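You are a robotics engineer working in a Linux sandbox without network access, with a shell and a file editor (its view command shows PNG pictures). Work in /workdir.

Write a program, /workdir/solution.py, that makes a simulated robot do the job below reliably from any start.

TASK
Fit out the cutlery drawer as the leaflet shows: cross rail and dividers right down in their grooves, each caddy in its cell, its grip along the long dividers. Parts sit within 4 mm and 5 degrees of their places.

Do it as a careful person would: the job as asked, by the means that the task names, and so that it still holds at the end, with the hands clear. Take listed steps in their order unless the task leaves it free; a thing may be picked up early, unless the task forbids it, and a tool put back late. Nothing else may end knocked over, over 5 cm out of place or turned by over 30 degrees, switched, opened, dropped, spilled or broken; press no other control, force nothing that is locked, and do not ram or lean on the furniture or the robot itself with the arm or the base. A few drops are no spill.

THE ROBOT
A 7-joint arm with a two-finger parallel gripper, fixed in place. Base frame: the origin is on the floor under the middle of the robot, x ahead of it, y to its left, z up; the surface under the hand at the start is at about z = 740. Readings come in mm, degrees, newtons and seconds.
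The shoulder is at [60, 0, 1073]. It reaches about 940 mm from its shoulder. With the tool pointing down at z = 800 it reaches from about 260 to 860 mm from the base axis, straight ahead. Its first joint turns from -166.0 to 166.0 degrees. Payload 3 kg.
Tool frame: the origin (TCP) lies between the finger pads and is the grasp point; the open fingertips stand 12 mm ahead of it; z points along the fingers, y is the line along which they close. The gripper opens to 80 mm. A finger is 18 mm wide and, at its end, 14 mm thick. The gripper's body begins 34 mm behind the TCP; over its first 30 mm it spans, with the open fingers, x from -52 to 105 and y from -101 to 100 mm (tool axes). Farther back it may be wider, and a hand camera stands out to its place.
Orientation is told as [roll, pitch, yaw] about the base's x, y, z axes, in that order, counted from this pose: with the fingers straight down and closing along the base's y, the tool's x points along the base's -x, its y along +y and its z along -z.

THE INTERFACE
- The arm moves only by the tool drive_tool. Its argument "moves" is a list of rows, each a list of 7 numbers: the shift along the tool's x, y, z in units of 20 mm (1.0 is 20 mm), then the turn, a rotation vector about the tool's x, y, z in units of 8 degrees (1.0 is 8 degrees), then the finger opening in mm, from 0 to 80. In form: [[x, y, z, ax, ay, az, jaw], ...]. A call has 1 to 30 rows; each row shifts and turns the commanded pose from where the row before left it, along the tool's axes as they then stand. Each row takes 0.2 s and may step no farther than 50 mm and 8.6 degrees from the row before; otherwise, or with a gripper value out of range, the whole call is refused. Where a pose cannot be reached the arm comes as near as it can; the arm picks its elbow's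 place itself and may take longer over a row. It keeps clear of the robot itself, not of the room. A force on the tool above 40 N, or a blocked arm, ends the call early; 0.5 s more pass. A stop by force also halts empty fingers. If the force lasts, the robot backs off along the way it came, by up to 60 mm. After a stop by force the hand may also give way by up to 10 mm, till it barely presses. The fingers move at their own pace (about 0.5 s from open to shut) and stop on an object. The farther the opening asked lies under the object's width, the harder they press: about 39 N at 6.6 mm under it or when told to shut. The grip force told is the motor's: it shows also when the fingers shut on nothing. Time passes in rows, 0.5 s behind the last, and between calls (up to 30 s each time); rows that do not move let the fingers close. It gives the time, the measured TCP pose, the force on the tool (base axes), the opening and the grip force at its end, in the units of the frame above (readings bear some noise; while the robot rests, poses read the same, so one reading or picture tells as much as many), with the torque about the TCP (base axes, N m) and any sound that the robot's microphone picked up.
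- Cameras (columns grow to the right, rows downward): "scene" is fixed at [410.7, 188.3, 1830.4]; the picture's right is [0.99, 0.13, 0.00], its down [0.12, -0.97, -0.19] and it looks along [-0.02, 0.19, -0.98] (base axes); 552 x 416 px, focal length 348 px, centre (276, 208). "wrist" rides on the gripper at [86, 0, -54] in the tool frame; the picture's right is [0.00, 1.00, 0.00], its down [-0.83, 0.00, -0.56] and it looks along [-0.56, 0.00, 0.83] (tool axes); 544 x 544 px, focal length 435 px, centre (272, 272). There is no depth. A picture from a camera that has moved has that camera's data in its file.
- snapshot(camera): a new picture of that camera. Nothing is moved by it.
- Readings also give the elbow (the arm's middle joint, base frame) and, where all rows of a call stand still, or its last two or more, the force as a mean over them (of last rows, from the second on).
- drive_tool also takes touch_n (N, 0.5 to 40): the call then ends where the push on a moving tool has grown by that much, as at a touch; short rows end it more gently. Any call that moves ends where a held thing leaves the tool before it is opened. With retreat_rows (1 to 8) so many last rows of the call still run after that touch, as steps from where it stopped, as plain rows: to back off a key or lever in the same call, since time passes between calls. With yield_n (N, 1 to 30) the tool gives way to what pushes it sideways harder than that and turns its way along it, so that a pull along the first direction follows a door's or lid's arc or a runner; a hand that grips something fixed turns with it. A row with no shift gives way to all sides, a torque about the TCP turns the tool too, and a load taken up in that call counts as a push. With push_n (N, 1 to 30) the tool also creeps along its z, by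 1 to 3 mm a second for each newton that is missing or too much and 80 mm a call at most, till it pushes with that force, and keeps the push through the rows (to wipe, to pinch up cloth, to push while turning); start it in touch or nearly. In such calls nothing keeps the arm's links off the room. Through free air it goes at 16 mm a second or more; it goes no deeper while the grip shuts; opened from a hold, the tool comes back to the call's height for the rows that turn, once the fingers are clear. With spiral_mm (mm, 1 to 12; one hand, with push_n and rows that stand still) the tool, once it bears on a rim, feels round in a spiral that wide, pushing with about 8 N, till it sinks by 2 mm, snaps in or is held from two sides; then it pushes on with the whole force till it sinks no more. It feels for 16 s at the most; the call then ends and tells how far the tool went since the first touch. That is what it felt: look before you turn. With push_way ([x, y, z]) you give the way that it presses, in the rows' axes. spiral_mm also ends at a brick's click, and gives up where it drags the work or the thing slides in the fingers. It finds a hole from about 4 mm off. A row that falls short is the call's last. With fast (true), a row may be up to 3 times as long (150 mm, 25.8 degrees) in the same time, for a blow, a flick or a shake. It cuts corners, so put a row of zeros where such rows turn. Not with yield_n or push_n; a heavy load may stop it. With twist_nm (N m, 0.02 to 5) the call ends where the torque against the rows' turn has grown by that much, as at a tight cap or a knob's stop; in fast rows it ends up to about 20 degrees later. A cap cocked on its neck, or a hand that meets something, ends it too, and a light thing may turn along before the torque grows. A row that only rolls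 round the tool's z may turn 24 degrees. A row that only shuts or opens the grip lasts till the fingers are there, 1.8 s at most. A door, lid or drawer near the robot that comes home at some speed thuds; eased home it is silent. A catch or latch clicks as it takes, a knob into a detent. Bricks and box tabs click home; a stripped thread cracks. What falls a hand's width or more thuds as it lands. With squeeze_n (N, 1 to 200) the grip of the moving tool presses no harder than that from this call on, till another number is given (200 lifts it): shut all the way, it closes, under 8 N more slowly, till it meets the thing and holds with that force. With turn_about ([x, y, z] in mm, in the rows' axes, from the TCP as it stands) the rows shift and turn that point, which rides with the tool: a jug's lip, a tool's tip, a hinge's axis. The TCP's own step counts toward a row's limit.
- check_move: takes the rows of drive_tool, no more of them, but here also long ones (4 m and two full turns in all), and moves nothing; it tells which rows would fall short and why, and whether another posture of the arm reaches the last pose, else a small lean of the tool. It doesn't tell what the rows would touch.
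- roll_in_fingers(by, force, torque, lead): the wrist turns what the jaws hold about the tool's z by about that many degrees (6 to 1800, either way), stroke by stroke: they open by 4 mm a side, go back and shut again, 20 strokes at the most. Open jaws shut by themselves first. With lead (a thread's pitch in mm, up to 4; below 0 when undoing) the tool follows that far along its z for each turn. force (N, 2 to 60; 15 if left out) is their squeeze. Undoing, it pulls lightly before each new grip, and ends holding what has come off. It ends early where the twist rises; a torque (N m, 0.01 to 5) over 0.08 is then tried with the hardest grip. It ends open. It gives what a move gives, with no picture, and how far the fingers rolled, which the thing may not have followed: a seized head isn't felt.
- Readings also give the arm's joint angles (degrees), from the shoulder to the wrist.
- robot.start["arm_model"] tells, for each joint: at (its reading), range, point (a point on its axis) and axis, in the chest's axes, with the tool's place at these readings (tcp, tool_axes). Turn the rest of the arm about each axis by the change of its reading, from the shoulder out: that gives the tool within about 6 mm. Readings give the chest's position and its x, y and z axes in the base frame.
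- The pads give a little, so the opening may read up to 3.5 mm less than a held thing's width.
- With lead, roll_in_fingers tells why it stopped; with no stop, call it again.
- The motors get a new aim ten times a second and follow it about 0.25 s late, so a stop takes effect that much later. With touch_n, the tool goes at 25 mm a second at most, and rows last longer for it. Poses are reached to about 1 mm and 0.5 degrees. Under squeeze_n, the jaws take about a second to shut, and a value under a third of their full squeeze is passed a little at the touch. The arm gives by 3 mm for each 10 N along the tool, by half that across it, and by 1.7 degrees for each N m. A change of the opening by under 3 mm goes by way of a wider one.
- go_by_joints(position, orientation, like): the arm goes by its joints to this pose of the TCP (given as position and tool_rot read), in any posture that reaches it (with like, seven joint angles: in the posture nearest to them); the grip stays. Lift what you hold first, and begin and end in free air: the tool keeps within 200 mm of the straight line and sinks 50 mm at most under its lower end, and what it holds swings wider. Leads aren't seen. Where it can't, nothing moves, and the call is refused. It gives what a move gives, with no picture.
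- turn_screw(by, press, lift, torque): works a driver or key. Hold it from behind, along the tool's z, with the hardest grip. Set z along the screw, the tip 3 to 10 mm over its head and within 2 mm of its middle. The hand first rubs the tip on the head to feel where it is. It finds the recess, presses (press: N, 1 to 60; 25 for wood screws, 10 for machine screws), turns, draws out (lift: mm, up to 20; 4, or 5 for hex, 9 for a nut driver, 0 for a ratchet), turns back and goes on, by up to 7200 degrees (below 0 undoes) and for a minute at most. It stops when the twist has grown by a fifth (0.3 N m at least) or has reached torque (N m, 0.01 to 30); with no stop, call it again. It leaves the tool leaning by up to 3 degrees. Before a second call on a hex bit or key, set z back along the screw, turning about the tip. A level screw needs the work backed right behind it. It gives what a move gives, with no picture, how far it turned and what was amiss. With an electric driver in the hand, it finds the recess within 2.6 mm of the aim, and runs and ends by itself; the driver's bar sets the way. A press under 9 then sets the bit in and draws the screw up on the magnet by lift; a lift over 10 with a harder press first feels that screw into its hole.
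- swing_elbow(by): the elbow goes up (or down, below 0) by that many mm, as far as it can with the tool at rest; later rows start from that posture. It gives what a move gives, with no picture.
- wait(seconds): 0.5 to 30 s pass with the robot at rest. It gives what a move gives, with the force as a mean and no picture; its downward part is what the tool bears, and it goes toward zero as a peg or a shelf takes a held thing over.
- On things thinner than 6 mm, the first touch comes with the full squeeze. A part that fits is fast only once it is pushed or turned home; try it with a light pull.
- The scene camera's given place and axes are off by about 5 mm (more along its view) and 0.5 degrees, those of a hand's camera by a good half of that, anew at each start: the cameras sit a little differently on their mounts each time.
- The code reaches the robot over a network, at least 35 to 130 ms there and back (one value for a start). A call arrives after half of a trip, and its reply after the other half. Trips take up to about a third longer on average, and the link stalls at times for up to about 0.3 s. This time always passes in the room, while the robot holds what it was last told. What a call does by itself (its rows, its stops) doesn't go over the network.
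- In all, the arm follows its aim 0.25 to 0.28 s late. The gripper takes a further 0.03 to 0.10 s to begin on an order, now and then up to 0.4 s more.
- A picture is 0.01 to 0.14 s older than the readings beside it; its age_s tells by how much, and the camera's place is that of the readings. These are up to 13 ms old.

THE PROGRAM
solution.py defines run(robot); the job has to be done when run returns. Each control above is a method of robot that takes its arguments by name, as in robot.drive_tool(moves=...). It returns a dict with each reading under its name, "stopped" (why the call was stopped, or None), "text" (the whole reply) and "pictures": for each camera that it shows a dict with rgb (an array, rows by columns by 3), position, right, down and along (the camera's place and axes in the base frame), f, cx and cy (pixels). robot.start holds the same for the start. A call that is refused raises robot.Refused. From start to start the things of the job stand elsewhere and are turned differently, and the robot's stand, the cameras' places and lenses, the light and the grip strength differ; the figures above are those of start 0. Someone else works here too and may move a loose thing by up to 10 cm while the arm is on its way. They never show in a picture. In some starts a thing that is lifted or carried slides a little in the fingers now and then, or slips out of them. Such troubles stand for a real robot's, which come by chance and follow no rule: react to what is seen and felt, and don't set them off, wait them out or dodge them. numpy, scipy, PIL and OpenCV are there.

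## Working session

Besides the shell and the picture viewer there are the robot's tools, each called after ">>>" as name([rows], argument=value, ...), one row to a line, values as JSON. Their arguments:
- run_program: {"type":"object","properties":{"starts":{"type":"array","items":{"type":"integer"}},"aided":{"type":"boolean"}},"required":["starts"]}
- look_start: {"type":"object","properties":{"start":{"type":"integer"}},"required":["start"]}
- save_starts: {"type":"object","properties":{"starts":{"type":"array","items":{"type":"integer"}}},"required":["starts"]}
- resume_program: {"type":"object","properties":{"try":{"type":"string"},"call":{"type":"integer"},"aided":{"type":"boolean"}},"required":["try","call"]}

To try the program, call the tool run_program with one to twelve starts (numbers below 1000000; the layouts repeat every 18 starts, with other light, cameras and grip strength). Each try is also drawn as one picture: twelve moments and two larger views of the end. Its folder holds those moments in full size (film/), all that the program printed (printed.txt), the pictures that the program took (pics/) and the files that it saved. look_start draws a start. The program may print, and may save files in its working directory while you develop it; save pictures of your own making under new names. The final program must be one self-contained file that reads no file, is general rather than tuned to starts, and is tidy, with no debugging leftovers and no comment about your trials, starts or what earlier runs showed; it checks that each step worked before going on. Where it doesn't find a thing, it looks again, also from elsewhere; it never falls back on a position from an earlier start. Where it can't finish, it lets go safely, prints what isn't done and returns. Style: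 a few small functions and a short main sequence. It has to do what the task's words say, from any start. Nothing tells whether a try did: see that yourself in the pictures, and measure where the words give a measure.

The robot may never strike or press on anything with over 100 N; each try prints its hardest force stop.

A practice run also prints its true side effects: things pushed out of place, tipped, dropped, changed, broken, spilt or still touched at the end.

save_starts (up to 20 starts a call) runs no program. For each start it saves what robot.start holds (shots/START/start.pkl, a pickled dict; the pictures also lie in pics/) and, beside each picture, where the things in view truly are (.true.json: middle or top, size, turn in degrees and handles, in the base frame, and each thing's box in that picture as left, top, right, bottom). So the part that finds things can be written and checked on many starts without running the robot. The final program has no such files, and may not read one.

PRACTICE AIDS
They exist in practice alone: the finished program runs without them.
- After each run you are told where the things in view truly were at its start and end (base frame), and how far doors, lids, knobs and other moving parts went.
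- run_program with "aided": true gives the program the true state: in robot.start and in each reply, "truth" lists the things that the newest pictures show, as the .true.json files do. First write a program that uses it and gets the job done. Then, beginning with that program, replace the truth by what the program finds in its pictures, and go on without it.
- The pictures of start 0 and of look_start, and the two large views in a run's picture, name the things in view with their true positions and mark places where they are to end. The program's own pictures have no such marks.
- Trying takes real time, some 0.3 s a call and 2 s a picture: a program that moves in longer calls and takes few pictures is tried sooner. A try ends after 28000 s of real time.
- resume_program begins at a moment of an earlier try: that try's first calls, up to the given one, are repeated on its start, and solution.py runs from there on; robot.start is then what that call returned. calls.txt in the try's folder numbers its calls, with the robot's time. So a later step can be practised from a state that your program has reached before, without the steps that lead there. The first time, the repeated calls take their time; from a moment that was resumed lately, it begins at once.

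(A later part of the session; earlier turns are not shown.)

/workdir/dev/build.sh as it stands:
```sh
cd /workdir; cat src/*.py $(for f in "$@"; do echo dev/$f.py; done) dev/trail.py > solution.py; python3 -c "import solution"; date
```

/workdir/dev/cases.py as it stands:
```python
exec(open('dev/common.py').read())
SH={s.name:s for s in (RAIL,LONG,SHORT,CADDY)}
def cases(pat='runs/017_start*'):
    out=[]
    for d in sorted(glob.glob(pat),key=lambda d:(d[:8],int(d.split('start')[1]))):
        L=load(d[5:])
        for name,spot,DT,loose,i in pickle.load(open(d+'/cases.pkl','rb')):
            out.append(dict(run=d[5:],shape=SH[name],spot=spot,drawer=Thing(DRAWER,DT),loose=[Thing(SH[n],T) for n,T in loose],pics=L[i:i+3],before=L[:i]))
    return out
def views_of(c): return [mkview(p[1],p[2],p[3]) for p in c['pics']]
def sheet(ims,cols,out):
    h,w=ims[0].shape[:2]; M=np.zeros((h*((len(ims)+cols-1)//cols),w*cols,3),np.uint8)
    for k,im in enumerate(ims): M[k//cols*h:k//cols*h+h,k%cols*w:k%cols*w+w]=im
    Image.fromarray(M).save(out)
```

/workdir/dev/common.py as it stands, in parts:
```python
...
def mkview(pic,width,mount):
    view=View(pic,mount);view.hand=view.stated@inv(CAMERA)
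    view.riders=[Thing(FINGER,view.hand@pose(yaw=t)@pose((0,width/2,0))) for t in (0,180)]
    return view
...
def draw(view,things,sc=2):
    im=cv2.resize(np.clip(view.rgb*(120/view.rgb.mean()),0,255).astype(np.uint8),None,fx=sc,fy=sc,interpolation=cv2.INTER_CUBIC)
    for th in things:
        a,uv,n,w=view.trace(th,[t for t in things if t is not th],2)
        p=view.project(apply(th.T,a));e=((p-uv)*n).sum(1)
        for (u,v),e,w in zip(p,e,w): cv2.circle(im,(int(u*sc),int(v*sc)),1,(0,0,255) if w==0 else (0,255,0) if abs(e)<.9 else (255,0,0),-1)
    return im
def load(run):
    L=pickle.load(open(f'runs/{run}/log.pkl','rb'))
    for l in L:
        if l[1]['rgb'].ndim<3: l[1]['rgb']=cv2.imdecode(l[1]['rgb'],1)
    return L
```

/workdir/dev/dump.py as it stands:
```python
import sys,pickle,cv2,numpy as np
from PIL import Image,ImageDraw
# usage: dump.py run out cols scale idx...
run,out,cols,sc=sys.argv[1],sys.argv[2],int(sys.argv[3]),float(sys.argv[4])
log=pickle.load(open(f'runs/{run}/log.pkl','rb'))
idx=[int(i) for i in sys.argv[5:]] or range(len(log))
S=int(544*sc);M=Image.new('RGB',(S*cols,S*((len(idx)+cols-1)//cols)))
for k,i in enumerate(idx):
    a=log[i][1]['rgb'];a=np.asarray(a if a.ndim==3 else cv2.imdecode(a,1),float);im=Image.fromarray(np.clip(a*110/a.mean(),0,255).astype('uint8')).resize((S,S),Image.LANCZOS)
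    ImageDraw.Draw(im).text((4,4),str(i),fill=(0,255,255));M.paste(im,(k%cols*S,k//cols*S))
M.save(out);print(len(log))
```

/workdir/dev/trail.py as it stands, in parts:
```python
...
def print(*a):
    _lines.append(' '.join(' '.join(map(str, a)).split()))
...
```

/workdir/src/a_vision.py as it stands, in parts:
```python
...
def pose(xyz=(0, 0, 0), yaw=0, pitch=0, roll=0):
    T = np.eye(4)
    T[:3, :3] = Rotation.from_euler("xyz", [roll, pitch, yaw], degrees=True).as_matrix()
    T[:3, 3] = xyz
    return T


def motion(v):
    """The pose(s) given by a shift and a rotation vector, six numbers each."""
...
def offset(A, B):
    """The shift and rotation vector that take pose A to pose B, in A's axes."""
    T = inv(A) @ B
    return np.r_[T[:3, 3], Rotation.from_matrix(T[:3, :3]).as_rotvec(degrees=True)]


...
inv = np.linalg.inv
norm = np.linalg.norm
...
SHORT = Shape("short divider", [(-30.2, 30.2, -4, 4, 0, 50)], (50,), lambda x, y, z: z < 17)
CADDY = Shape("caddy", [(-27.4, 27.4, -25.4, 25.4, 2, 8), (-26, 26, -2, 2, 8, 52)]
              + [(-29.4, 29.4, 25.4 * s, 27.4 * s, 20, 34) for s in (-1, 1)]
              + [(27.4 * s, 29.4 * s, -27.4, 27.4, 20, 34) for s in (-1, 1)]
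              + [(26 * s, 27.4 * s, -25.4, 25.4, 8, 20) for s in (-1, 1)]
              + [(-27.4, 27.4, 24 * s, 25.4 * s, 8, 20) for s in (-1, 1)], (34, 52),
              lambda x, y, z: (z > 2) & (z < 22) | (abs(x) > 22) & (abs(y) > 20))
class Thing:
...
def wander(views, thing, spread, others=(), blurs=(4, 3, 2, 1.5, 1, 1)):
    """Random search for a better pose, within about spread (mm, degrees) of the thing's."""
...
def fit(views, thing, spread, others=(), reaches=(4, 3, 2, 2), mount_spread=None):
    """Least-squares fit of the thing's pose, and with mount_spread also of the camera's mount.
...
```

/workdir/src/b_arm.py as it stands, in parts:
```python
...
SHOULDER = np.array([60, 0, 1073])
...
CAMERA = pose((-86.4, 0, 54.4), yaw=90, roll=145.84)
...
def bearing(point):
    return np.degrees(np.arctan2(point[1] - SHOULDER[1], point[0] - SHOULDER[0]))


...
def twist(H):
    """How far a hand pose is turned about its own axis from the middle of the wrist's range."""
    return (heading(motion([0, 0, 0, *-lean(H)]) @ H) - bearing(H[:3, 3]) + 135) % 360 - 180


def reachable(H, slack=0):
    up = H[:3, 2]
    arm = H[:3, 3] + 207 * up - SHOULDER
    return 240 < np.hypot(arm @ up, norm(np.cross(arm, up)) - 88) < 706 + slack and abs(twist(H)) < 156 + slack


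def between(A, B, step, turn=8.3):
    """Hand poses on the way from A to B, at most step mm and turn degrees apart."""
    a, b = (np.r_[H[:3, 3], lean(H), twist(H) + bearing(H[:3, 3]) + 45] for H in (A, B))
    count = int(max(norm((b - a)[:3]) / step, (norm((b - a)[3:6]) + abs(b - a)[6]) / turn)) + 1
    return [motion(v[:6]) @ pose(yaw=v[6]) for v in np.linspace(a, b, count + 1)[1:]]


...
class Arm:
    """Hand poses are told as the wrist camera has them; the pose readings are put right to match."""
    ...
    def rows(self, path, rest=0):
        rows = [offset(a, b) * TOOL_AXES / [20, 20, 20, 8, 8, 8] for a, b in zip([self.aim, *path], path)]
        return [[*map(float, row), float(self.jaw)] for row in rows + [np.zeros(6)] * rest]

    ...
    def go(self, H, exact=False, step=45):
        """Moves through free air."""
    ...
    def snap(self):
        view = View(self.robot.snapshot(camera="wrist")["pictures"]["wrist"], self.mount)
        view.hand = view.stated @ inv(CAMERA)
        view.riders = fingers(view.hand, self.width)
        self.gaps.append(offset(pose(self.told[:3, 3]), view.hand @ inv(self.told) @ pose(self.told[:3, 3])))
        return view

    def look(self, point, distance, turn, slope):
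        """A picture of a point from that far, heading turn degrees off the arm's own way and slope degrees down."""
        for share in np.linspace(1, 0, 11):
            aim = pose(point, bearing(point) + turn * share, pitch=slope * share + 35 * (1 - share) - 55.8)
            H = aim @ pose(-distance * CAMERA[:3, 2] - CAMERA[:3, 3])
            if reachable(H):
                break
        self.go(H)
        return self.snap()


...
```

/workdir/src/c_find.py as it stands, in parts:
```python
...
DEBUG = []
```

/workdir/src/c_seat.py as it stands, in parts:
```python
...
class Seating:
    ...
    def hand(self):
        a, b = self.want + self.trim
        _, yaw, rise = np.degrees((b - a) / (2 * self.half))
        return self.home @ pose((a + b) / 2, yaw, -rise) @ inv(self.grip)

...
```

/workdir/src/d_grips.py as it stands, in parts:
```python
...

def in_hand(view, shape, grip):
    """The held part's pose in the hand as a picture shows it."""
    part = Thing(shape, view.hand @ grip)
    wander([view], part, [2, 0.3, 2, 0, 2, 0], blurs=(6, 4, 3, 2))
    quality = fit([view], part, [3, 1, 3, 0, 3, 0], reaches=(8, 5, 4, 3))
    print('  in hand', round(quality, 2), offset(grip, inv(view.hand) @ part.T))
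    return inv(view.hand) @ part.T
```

View /workdir/runs/019_start15/film.png

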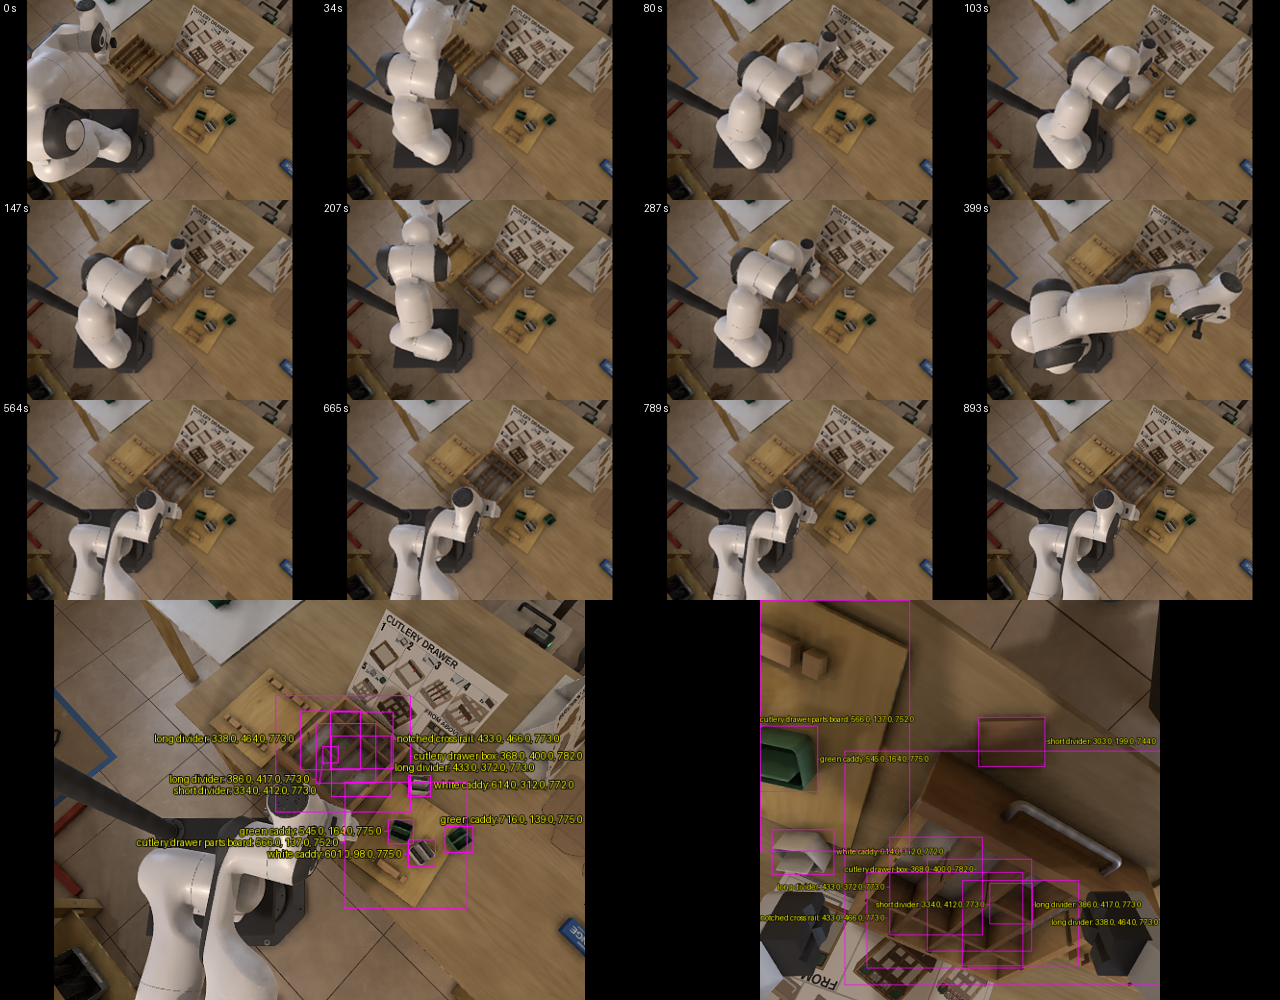

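```bash
cd /workdir && python3 dev/dump.py 019_start15 pics/a.png 4 0.7 38 39 40 41 && python3 dev/dump.py 019_start2 pics/b.png 4 0.7 12 15 16 17 && python3 - <<'EOF'
from PIL import Image
a,b=Image.open('pics/a.png'),Image.open('pics/b.png')
M=Image.new('RGB',(a.width,a.height*2)); M.paste(a,(0,0)); M.paste(b,(0,a.height)); M.save('pics/m.png')
EOF
tail -n 12 runs/019_start15/calls.txt | cut -c1-220
```

```text
92
95
466 862.7 s drive_tool
467 862.8 s snapshot
468 866.7 s drive_tool
469 866.8 s snapshot
470 870.3 s drive_tool
471 870.4 s snapshot
472 873.7 s drive_tool
473 873.8 s snapshot
474 890.4 s drive_tool
475 891.2 s drive_tool
476 892.0 s drive_tool
477 892.9 s drive_tool
```

View /workdir/pics/m.png

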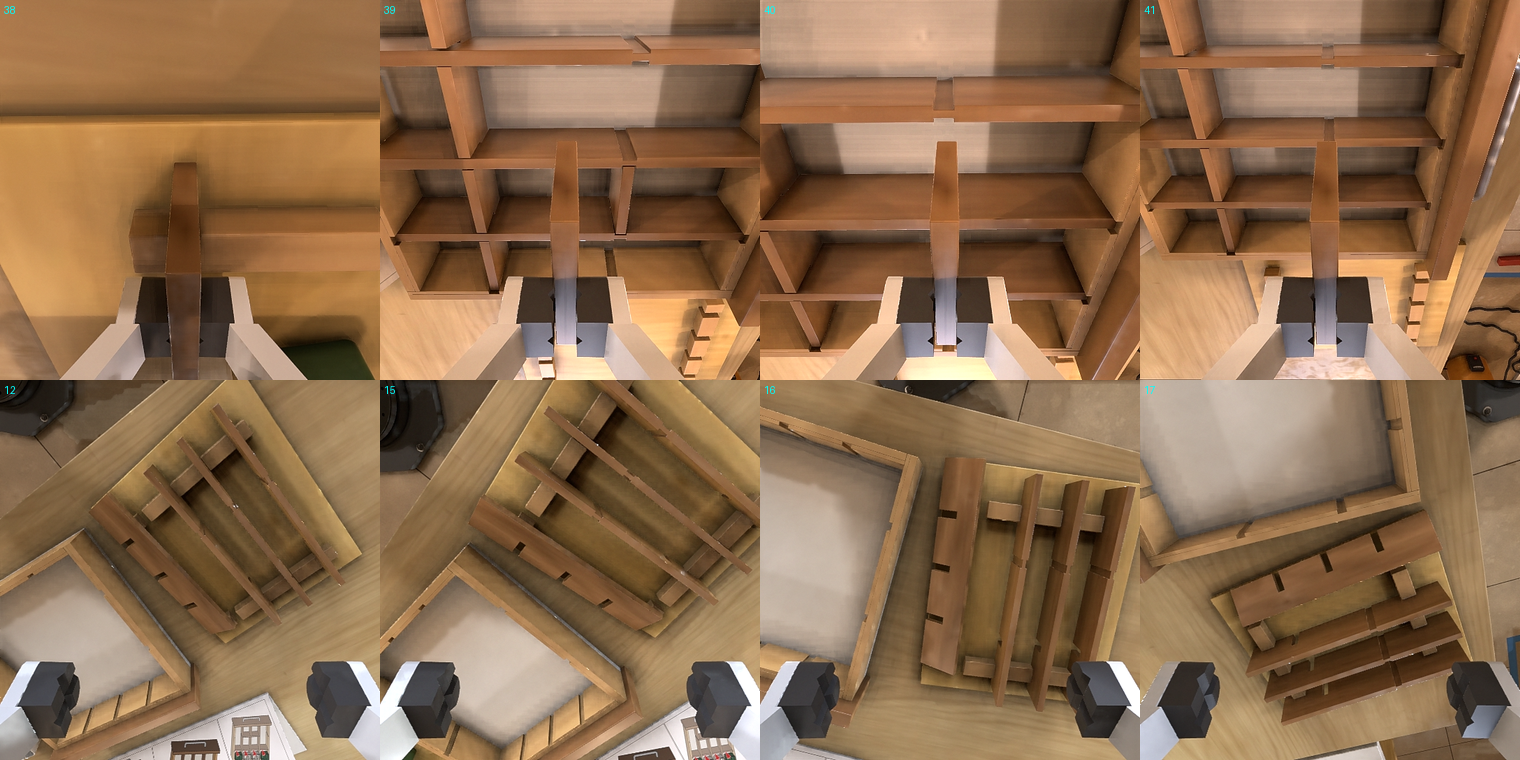

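```bash
cd /workdir && cat > dev/exp4.py <<'EOF'


def _exp(robot):
    arm = Arm(robot)
    builtins.print([(j['range']) for j in robot.start['arm_model']['joints']] if 'joints' in robot.start['arm_model'] else robot.start['arm_model'].keys())
    def pose_for(point, distance, turn, slope):
        aim = pose(point, bearing(point) + turn, pitch=slope - 55.8)
        return aim @ pose(-distance * CAMERA[:3, 2] - CAMERA[:3, 3])
    def stretch(H):
        up = H[:3, 2]; a = H[:3, 3] + 207 * up - SHOULDER
        return np.hypot(a @ up, norm(np.cross(a, up)) - 88)
    arm.go(pose((400, 300, 1000), 45))
    for r in (314, 260):
      point = SHOULDER * [1, 1, 0] + [r * .77, r * .63, 744]
      for turn, slope in ((-75, 65), (-50, 65), (-25, 65), (10, 65), (10, 85), (70, 65), (70, 85), (140, 65)):
        H = pose_for(point, 280, turn, slope)
        path = between(arm.aim, H, 400, 40)
        o = robot.check_move(moves=arm.rows(path))
        builtins.print(r, turn, slope, int(stretch(H)), int(norm((H[:3, 3] - SHOULDER)[:2])), int(H[2, 3]), int(twist(H)), o['text'][:170].replace('\n', ' ') if 'would fall short' in o else 'ok')
run = _exp
EOF
sh dev/build.sh exp4
```

```text
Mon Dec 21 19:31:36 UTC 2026
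```

>>> run_program(starts=[15], aided=true)

```text
start 15: the program ran to its end; ended at 5 s after 17 calls; force stops 0; side effects: none; picture: runs/020_start15/film.png
truly, at the start (base frame, mm): cutlery drawer box middle [368.0, 400.0, 782.0], turned -44.0 degrees; notched cross rail middle [174.0, 526.0, 774.0], turned 48.0 degrees; long divider middle [63.0, 626.0, 774.0], turned 48.0 degrees; long divider middle [100.0, 593.0, 774.0], turned 48.0 degrees; long divider middle [137.0, 559.0, 774.0], turned 48.0 degrees; short divider middle [470.0, 78.0, 774.0], turned 53.0 degrees; short divider middle [534.0, 30.0, 774.0], turned 53.0 degrees; green caddy middle [545.0, 164.0, 775.0], turned -113.0 degrees; white caddy middle [601.0, 98.0, 775.0], turned 35.0 degrees; white caddy middle [614.0, 312.0, 772.0], turned -96.0 degrees; green caddy middle [716.0, 139.0, 775.0], turned -56.0 degrees; cutlery drawer parts board middle [118.0, 576.0, 752.0], turned -42.0 degrees
truly, at the end (base frame, mm): cutlery drawer box middle [368.0, 400.0, 782.0], turned -44.0 degrees; long divider middle [63.0, 626.0, 774.0], turned 48.0 degrees; long divider middle [100.0, 593.0, 774.0], turned 48.0 degrees; long divider middle [137.0, 559.0, 774.0], turned 48.0 degrees; short divider middle [470.0, 78.0, 774.0], turned 53.0 degrees; short divider middle [534.0, 30.0, 774.0], turned 53.0 degrees; green caddy middle [545.0, 164.0, 775.0], turned -113.0 degrees; white caddy middle [601.0, 98.0, 775.0], turned 35.0 degrees; white caddy middle [614.0, 312.0, 772.0], turned -96.0 degrees; green caddy middle [716.0, 139.0, 775.0], turned -56.0 degrees; cutlery drawer parts board middle [566.0, 137.0, 752.0], turned -37.0 degrees; cutlery drawer leaflet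 middle [613.0, 584.0, 873.0], turned -43.0 degrees
dict_keys(['at', 'range', 'point', 'axis', 'slides', 'tcp', 'tool_axes'])
314 -75 65 231 304 930 -127 ok
314 -50 65 230 287 930 -101 ok
314 -25 65 229 275 930 -73 ok
314 10 65 229 271 930 -33 ok
314 10 85 369 336 933 -35 ok
314 70 65 231 300 930 32 ok
314 70 85 297 321 933 20 ok
314 140 65 237 345 930 99 ok
260 -75 65 180 251 930 -129 would fall short: row 3 (row 3: the arm would meet the robot's body; short by 11.0 mm and 4.0 degrees; no clear posture reaches the last pose from here; it does with the 
260 -50 65 180 234 930 -102 would fall short: row 2 (row 2: the arm would meet the robot's body; short by 16.0 mm and 4.0 degrees; no clear posture reaches the last pose from here; it does with the 
260 -25 65 179 221 930 -74 would fall short: row 1 (row 1: the arm would meet the robot's body; short by 6.0 mm and 1.0 degrees; no clear posture reaches the last pose from here; it does with the t
260 10 65 180 217 930 -33 would fall short: row 1 (row 1: the arm would meet the robot's body; short by 3.0 mm and 0.0 degrees; no clear posture reaches the last pose from here; it does with the t
260 10 85 317 283 933 -35 ok
260 70 65 180 247 930 34 ok
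260 70 85 249 268 933 20 ok
260 140 65 184 291 930 100 ok
0 seated; []
```

```bash
cd /workdir && python3 - <<'EOF'
import pickle,numpy as np
st=pickle.load(open('shots/0/start.pkl','rb')); print(st['arm_model']['range']); print([k for k in st])
L=[l.split() for l in open('runs/019_start15/calls.txt')]
sn=[l[0] for l in L if l[-1]=='snapshot']; print(sn[41:49])
EOF
cat > dev/exp5.py <<'EOF'


def _exp(robot):
    arm = Arm(robot)
    builtins.print(robot.start['joint angles'], robot.start['position'], robot.start['elbow'])
    point = np.array([302.9, 198.4, 744.2])
    for turn, slope in ((-50, 65), (-25, 65), (10, 85), (70, 65)):
        H = pose(point, bearing(point) + turn, pitch=slope - 55.8) @ pose(-280 * CAMERA[:3, 2] - CAMERA[:3, 3])
        o = robot.check_move(moves=arm.rows(between(arm.aim, H, 400, 40)))
        builtins.print(turn, slope, reachable(H), o['text'][:300].replace('\n', ' ') if 'would fall short' in o else 'ok')
run = _exp
EOF
sh dev/build.sh exp5
```

```text
[[-164.0, 164.0], [-99.0, 99.0], [-164.0, 164.0], [6.0, 174.0], [-164.0, 164.0], [-33.0, 179.0], [-209.0, 119.0]]
['stopped', 'text', 'time', 'position', 'tool_rot', 'ft_force', 'wrist_torque', 'gripper_width', 'grip_force', 'joint angles', 'elbow', 'chest position', 'chest axes', 'pictures', 'arm_model']
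['300', '302', '311', '313', '315', '317', '319', '327']
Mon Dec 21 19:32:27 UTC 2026
```

>>> resume_program(try="019_start15", call=319, aided=true)

```text
start 15: the program ran to its end; ended at 522 s after 4 calls; force stops 0; side effects: none; picture: runs/021_start15/film.png
truly, at the start (base frame, mm): cutlery drawer box middle [368.0, 400.0, 782.0], turned -44.0 degrees; notched cross rail middle [174.0, 526.0, 774.0], turned 48.0 degrees; long divider middle [63.0, 626.0, 774.0], turned 48.0 degrees; long divider middle [100.0, 593.0, 774.0], turned 48.0 degrees; long divider middle [137.0, 559.0, 774.0], turned 48.0 degrees; short divider middle [470.0, 78.0, 774.0], turned 53.0 degrees; short divider middle [534.0, 30.0, 774.0], turned 53.0 degrees; green caddy middle [545.0, 164.0, 775.0], turned -113.0 degrees; white caddy middle [601.0, 98.0, 775.0], turned 35.0 degrees; white caddy middle [614.0, 312.0, 772.0], turned -96.0 degrees; green caddy middle [716.0, 139.0, 775.0], turned -56.0 degrees; cutlery drawer parts board middle [118.0, 576.0, 752.0], turned -42.0 degrees
truly, at the end (base frame, mm): cutlery drawer box middle [368.0, 400.0, 782.0], turned -44.0 degrees; notched cross rail middle [433.0, 466.0, 773.0], turned 136.0 degrees; long divider middle [338.0, 464.0, 773.0], turned 46.0 degrees; long divider middle [433.0, 371.0, 773.0], turned 46.0 degrees; long divider middle [386.0, 417.0, 773.0], turned 46.0 degrees; short divider middle [335.0, 411.0, 773.0], turned 135.0 degrees; short divider middle [328.0, 158.0, 744.0], turned -24.0 degrees; green caddy middle [545.0, 164.0, 775.0], turned -113.0 degrees; white caddy middle [601.0, 98.0, 775.0], turned 35.0 degrees; white caddy middle [614.0, 312.0, 772.0], turned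 -96.0 degrees; green caddy middle [716.0, 139.0, 775.0], turned -56.0 degrees; cutlery drawer parts board middle [566.0, 137.0, 752.0], turned -37.0 degrees
[22.4, -40.3, 5.7, 149.4, -4.6, 76.1, -57.0] [348.8, 131.5, 1106.2] [-74.9, -45.8, 1367.6]
-50 65 False ok
-25 65 False ok
10 85 True ok
70 65 False ok
0 seated; []
```

```bash
cd /workdir && python3 - <<'EOF'
p='src/b_arm.py'; s=open(p).read()
a=s.index('        for share in np.linspace(1, 0, 11):'); b=s.index('        self.go(H)\n        return self.snap()')
s=s[:a]+'''        changes = sorted(itertools.product(range(-120, 121, 10), range(-40, 31, 5)), key=lambda way: abs(way[0]) / 3 + abs(way[1]))
        poses = (pose(point, bearing(point) + turn + more, pitch=max(35, slope + steeper) - 55.8)
                 @ pose(-distance * CAMERA[:3, 2] - CAMERA[:3, 3]) for more, steeper in changes)
        H = next(filter(reachable, poses), self.H)
'''+s[b:]
s=s.replace('''    return 240 < np.hypot(arm @ up, norm(np.cross(arm, up)) - 88) < 706 + slack and abs(twist(H)) < 156 + slack
''','''    return (225 < np.hypot(arm @ up, norm(np.cross(arm, up)) - 88) < 706 + slack
            and norm((H[:3, 3] - SHOULDER)[:2]) > 250 and abs(twist(H)) < 156 + slack)
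''')
open(p,'w').write(s)
p='src/d_grips.py'; s=open(p).read()
a=s.index('def in_hand')
s=s[:a]+'''def in_hand(view, shape, grip):
    """The held part's pose in the hand as a picture shows it, sought ever farther from where it was gripped."""
    found, chance = [], np.random.default_rng(0)
    for spread in [0, *[5] * 8, *[12] * 24]:
        part = Thing(shape.whole if shape is SHORT else shape, view.hand @ motion(chance.normal(size=6) * [spread, 0, spread / 2, 0, spread, 0]) @ grip)
        wander([view], part, [2, 0.3, 2, 0, 2, 0], blurs=(6, 4, 3, 2))
        found.append((fit([view], part, [3, 1, 3, 0, 3, 0], reaches=(8, 5, 4, 3)), inv(view.hand) @ part.T))
    DEBUG.append(found)
    quality, T = max(found, key=lambda option: option[0])
    print('  in hand', round(quality, 2), offset(grip, T))
    return T
'''
open(p,'w').write(s)
EOF
cat > dev/t_inhand.py <<'EOF'
exec(open('dev/cases.py').read())
import re
ims=[]
for d in sorted(glob.glob(sys.argv[1])):
    lines=open(d+'/log.txt').read().split('\n'); L=None
    for n,l in enumerate(lines):
        if l.startswith('#'): i=int(l[1:])
        if l.startswith('PART'): sh=[s for k,s in SH.items() if k in l][0]
        if l.startswith('held'): grip=motion([float(x) for x in re.findall(r'-?[\d.]+',l)])
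        if l.startswith('width') and (sh is CADDY and len(sys.argv)>2 or 'slid' in lines[n+1]):
            L=L or load(d[5:]); p=L[i]; v=mkview(p[1],p[2],p[3]); t0=time.time(); pr=print; print=lambda *a:0
            T=in_hand(v,sh,grip); print=pr
            F=DEBUG[-1]; best=sorted(F,key=lambda f:-f[0])
            out=[]
            for q,U in [F[0]]+best:
                o=offset(np.eye(4),U@inv(grip))[[0,2,4]]
                if len(out)<5 and not any(norm(o-b)<2 for _,b in out[1:]): out.append((q,o))
            print(d[5:],i,sh.name[:2],' '.join('%.2f%s'%(q,o) for q,o in out),'%.1fs'%(time.time()-t0))
            ims.append(draw(v,[Thing(sh.whole if sh is SHORT else sh,v.hand@T)],1))
sheet(ims[:8],4,'pics/m.png')
EOF
OMP_NUM_THREADS=1 python3 dev/t_inhand.py 'runs/01[89]_*'
```

```text
018_start7 26 lo 0.86[ 0.4 -0.9 -2.1] 0.88[ 0.3 -0.7 -2.4] 0.69[ 6.7 -2.4 -0.6] 0.62[12.4 14.5  6.1] 0.61[15.5 -1.8 -1.2] 1.1s
018_start7 53 sh 0.81[ 0.7 -4.2  0.3] 0.82[ 0.7 -4.3  0.2] 0.72[ 2.9 -4.5  1.7] 0.72[ 3.  -3.6 -0.1] 0.70[ 1.7 -3.6 -2.4] 0.9s
019_start1 76 sh 0.76[ 0.3 -3.9  0.8] 0.78[ 0.3 -3.9  0.8] 0.68[-3.9 -6.3 -8.6] 0.62[ 2.9 -5.5  4.7] 0.61[-2.6 -3.7 -4.3] 0.9s
019_start15 40 sh 0.50[ 3.4 -2.7  2. ] 0.83[ -0.1 -17.1  -0.8] 0.83[ -0.  -14.6  -4.7] 0.72[ -0.4 -12.   -8.2] 0.69[-12.2 -14.9 -18.3] 0.9s
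019_start17 35 sh 0.82[ 1.3 -1.4  0.9] 0.84[ 1.7 -1.8  1.1] 0.79[ 2.6 -1.9  3.2] 0.72[ 1.7 -0.2 -1.7] 0.72[ 1.5  1.2 -3.6] 0.9s
```

View /workdir/pics/m.png

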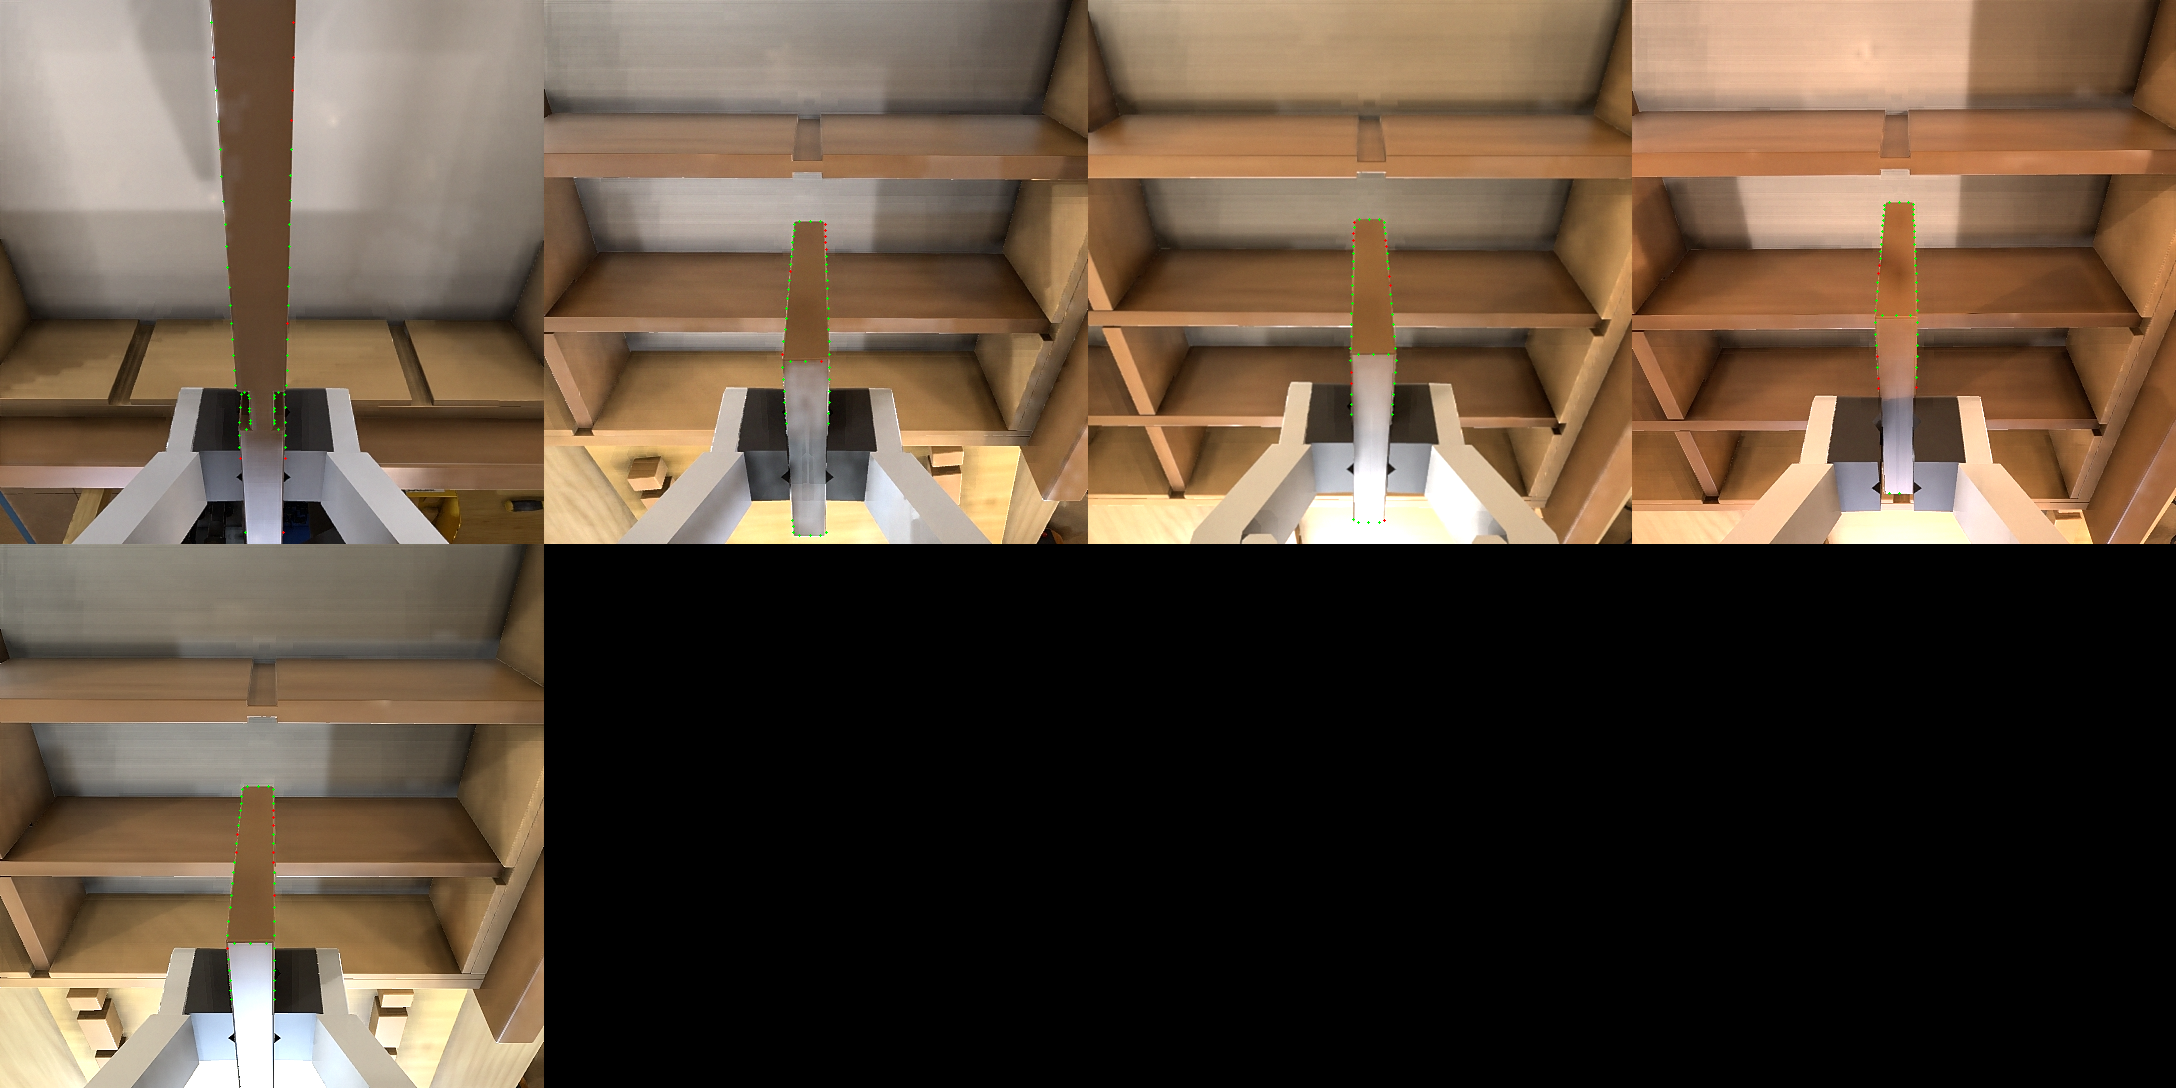

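```bash
cd /workdir && grep -h -E '^inspect' runs/01[89]_*/log.txt | awk '{n=NF; print $2, $(n-6), $(n-5), $(n-4), $(n-3), $(n-2), $(n-1), $n}' | sort | awk '{printf "%s | ", $0; if (NR%4==0) print ""}' | cut -c1-200; echo; grep -E '^(drawer 0.*mount|inspect|seated)' runs/019_start1/log.txt | head -12 | cut -c1-120;  python3 dev/dump.py 019_start1 pics/m.png 2 1 28 37
```

```text
caddy 0.67 [0.2 0. 0.7 0.1 0.1 0.1] | caddy 0.68 [0.2 0.4 1. 0.1 0.4 0.1] | caddy 0.68 [1.2 0.4 1.7 0.1 0.6 0.2] | caddy 0.69 [0. 0.1 0.3 0. 0.2 0.1] | 
caddy 0.69 [0.1 0.2 0.4 0.1 0.6 0.1] | caddy 0.7 [0.5 0.3 0.1 0. 0.2 0.1] | caddy 0.71 [0.3 0. 0.1 0. 0.4 0.1] | caddy 0.72 [0. 0. 1.4 0. 0.7 0.1] | 
caddy 0.73 [0.2 0.1 0.1 0. 0.3 0.1] | caddy 0.73 [0.4 0.4 0.1 0.1 0.3 0.2] | caddy 0.73 [0.5 0.6 0.4 0.1 0.2 0.1] | caddy 0.79 [0.4 0.4 0.4 0. 0.6 0.2] | 
caddy 0.79 [0.7 0.6 0. 0. 0. 0.1] | caddy 0.81 [0.1 0.1 0.9 0. 0.1 0.1] | caddy 0.83 [0. 1.1 0.3 0.2 0. 0.3] | caddy 0.85 [0.5 0.3 0.1 0.1 0.2 0.1] | 
caddy 0.88 [0.6 0.2 0.1 0.1 0.2 0.2] | caddy 0.9 [0.5 0.1 0. 0.1 0.7 0.1] | caddy 0.9 [0.7 0.3 0.9 0. 0.3 0.2] | caddy [0. 0.1 1.4 0. 0.7 0. ] | 
caddy [0.3 0.2 0.5 0.1 0.4 0. ] | caddy [0.3 0.5 0.4 0. 0. 0. ] | caddy [0.5 0.1 0.5 0. 0.3 0. ] | caddy [0.5 0.2 0.2 0. 0.1 0. ] | 
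caddy [0.6 0.1 0.1 0.3 0.1 0. ] | caddy [0.7 0.1 1. 0.1 0.4 0. ] | caddy [0.7 0.1 1.3 0.1 0.1 0. ] | caddy [0.8 0.6 1.9 0.1 1.1 0. ] | 
caddy [0.9 0.2 0.4 0. 0.4 0. ] | caddy [0.9 0.3 0.6 0.1 0.2 0. ] | caddy [1. 0.2 0.6 0.1 0.3 0. ] | caddy [1. 0.3 0.9 0.1 0. 0. ] | 
cross 0.85 [0.3 0.1 0.2 0.1 0.1 0.1] | cross 0.87 [0.8 0.1 0.5 0. 0. 0.2] | cross 0.89 [0.8 0.1 1. 0.2 0.1 0.2] | cross 0.95 [0.1 0.3 0.2 0. 0. 0.2] | 
cross 0.97 [0.3 0.1 0.2 0.1 0.1 0.1] | cross [0. 0.2 1.3 0.1 0.1 0. ] | cross [0.1 0.1 0.1 0.1 0.2 0. ] | cross [0.7 0.1 0.4 0.1 0.2 0. ] | 
cross [0.7 0.4 0.7 0.1 0.2 0. ] | long 0.77 [0.4 0.2 0.2 0.1 0.1 0.1] | long 0.77 [1. 0.2 1.1 0. 0.6 0.3] | long 0.81 [0.5 0.4 0.4 0.2 0.2 0.1] | 
long 0.83 [0.5 0.4 1.5 0. 0.8 0.4] | long 0.85 [0.2 0.2 0.1 0. 0. 0.2] | long 0.87 [0.6 0.1 0.5 0. 0. 0.2] | long 0.88 [0.5 0.3 0.1 0.1 0.2 0.1] | 
long 0.89 [0.3 0.2 2.1 0.1 1. 0.1] | long 0.89 [0.4 0.5 0.1 0.2 0.2 0.1] | long 0.9 [0.2 0.2 0.2 0.1 0.2 0.2] | long 0.91 [0.3 0.2 4.7 0.1 0.4 0.1] | 
long 0.91 [1.2 0. 2.8 0. 0.8 0.2] | long 0.92 [0.4 0.4 1.3 0.2 0.7 0.1] | long 0.92 [0.8 0.3 0.5 0.1 0.1 0.1] | long 0.93 [0.3 0.2 4.6 0.1 0.3 0.1] | 
long 0.94 [0.5 0. 0.5 0. 0.1 0.3] | long 0.95 [0. 0. 0.1 0.1 0.1 0.1] | long 0.95 [0.1 0.1 0. 0.1 0.1 0.1] | long 0.95 [0.4 0.1 0.6 0.1 0.3 0.1] | 
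long 0.96 [0.3 0. 0.9 0.1 0.1 0.3] | long 0.96 [0.4 0.1 0.3 0.1 0.2 0.1] | long 0.98 [0.1 0. 0.8 0. 0. 0.2] | long [0. 0.1 0. 0. 0.1 0. ] | 
long [0. 0.2 0. 0. 0.1 0. ] | long [0.1 0.2 0.1 0.1 0.2 0. ] | long [0.4 0.1 4.4 0.1 0. 0. ] | long [0.5 0.3 0.6 0.1 0.1 0. ] | 
long [0.5 0.3 0.7 0.1 0.1 0. ] | long [0.5 0.4 0.6 0. 0.1 0. ] | long [0.5 0.7 4.2 0.3 0.1 0. ] | long [0.7 0.3 0.7 0. 0.3 0. ] | 
short 0.76 [0.6 0.6 0.3 0.2 0.1 0.2] | short 0.81 [0.1 0.4 0. 0.1 0.1 0.4] | short 0.87 [0.3 0.1 0.5 0.1 0.6 0.1] | short 0.88 [0.6 0.3 0.4 0. 0.8 0.3] | 
short 0.89 [0. 0.2 0.3 0.1 0.3 0.3] | short 0.91 [0. 0.1 0.6 0. 0.1 0.1] | short 0.91 [0.2 0. 0.5 0. 0.1 0.1] | short 0.91 [0.2 0.2 0.1 0.1 0.1 0.2] | 
short 0.91 [0.4 0. 0. 0. 0.3 0.2] | short 0.92 [0.5 1.1 0.3 0.3 0.1 0.1] | short 0.93 [0.1 0.1 0.5 0.1 0.2 0.1] | short 0.94 [0. 0.3 0.1 0.1 0.4 0.2] | 
short 0.94 [0.4 0.3 0.1 0.1 0.3 0.1] | short 0.95 [0. 0.2 0.3 0. 0. 0.1] | short 0.97 [0.4 0.2 1. 0.1 0. 0.1] | short [0. 0.1 0.2 0. 0.3 0. ] | 
short [0.2 0.1 0.5 0. 0.2 0. ] | 

drawer 0.91029376 [415. 600.5 740.7] -44.20669170706831 mount [-2.6 2.9 -0.7 -0.2 0. -0.2]
seated [ 0.2 -0.1 -0.7 0.2 0.3 -0.7] [-0.3 1.1 3.6 -0.3 0.7 3.2]
inspect cross rail 0.94 [0. 0.2 1.3 0.1 0.1 0. ]
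seated [ 0.2 0.4 -0.1 0.2 -0. 0.5] [-0.1 -0.1 3.7 -0.1 0.2 1.5]
inspect long divider 0.83 [0.5 0.4 1.5 0. 0.8 0.4]
seated [ 0.2 -0.2 -0.9 0.2 0.4 0.1] [-0.9 -0.4 3.8 -0.9 -0.2 3.2]
inspect long divider 0.95 [0.1 0.1 0. 0.1 0.1 0.1]
seated [ 0.7 0.2 -0.8 0.7 0.2 -0.3] [-0.5 -0.4 2.5 -0.5 -0.3 2.7]
inspect long divider 0.93 [0.3 0.2 4.6 0.1 0.3 0.1]
seated [0.2 0.4 0.5 0.2 0.2 0.5] [-0.6 0. 2. -0.6 -0.2 3.6]
inspect long divider 0.88 [0.4 0.1 4.4 0.1 0. 0. ]
seated [0.5 0.2 0.4 0.5 0. 1.4] [-1.1 -0.3 2.2 -1.1 -0.1 3.1]
118
```

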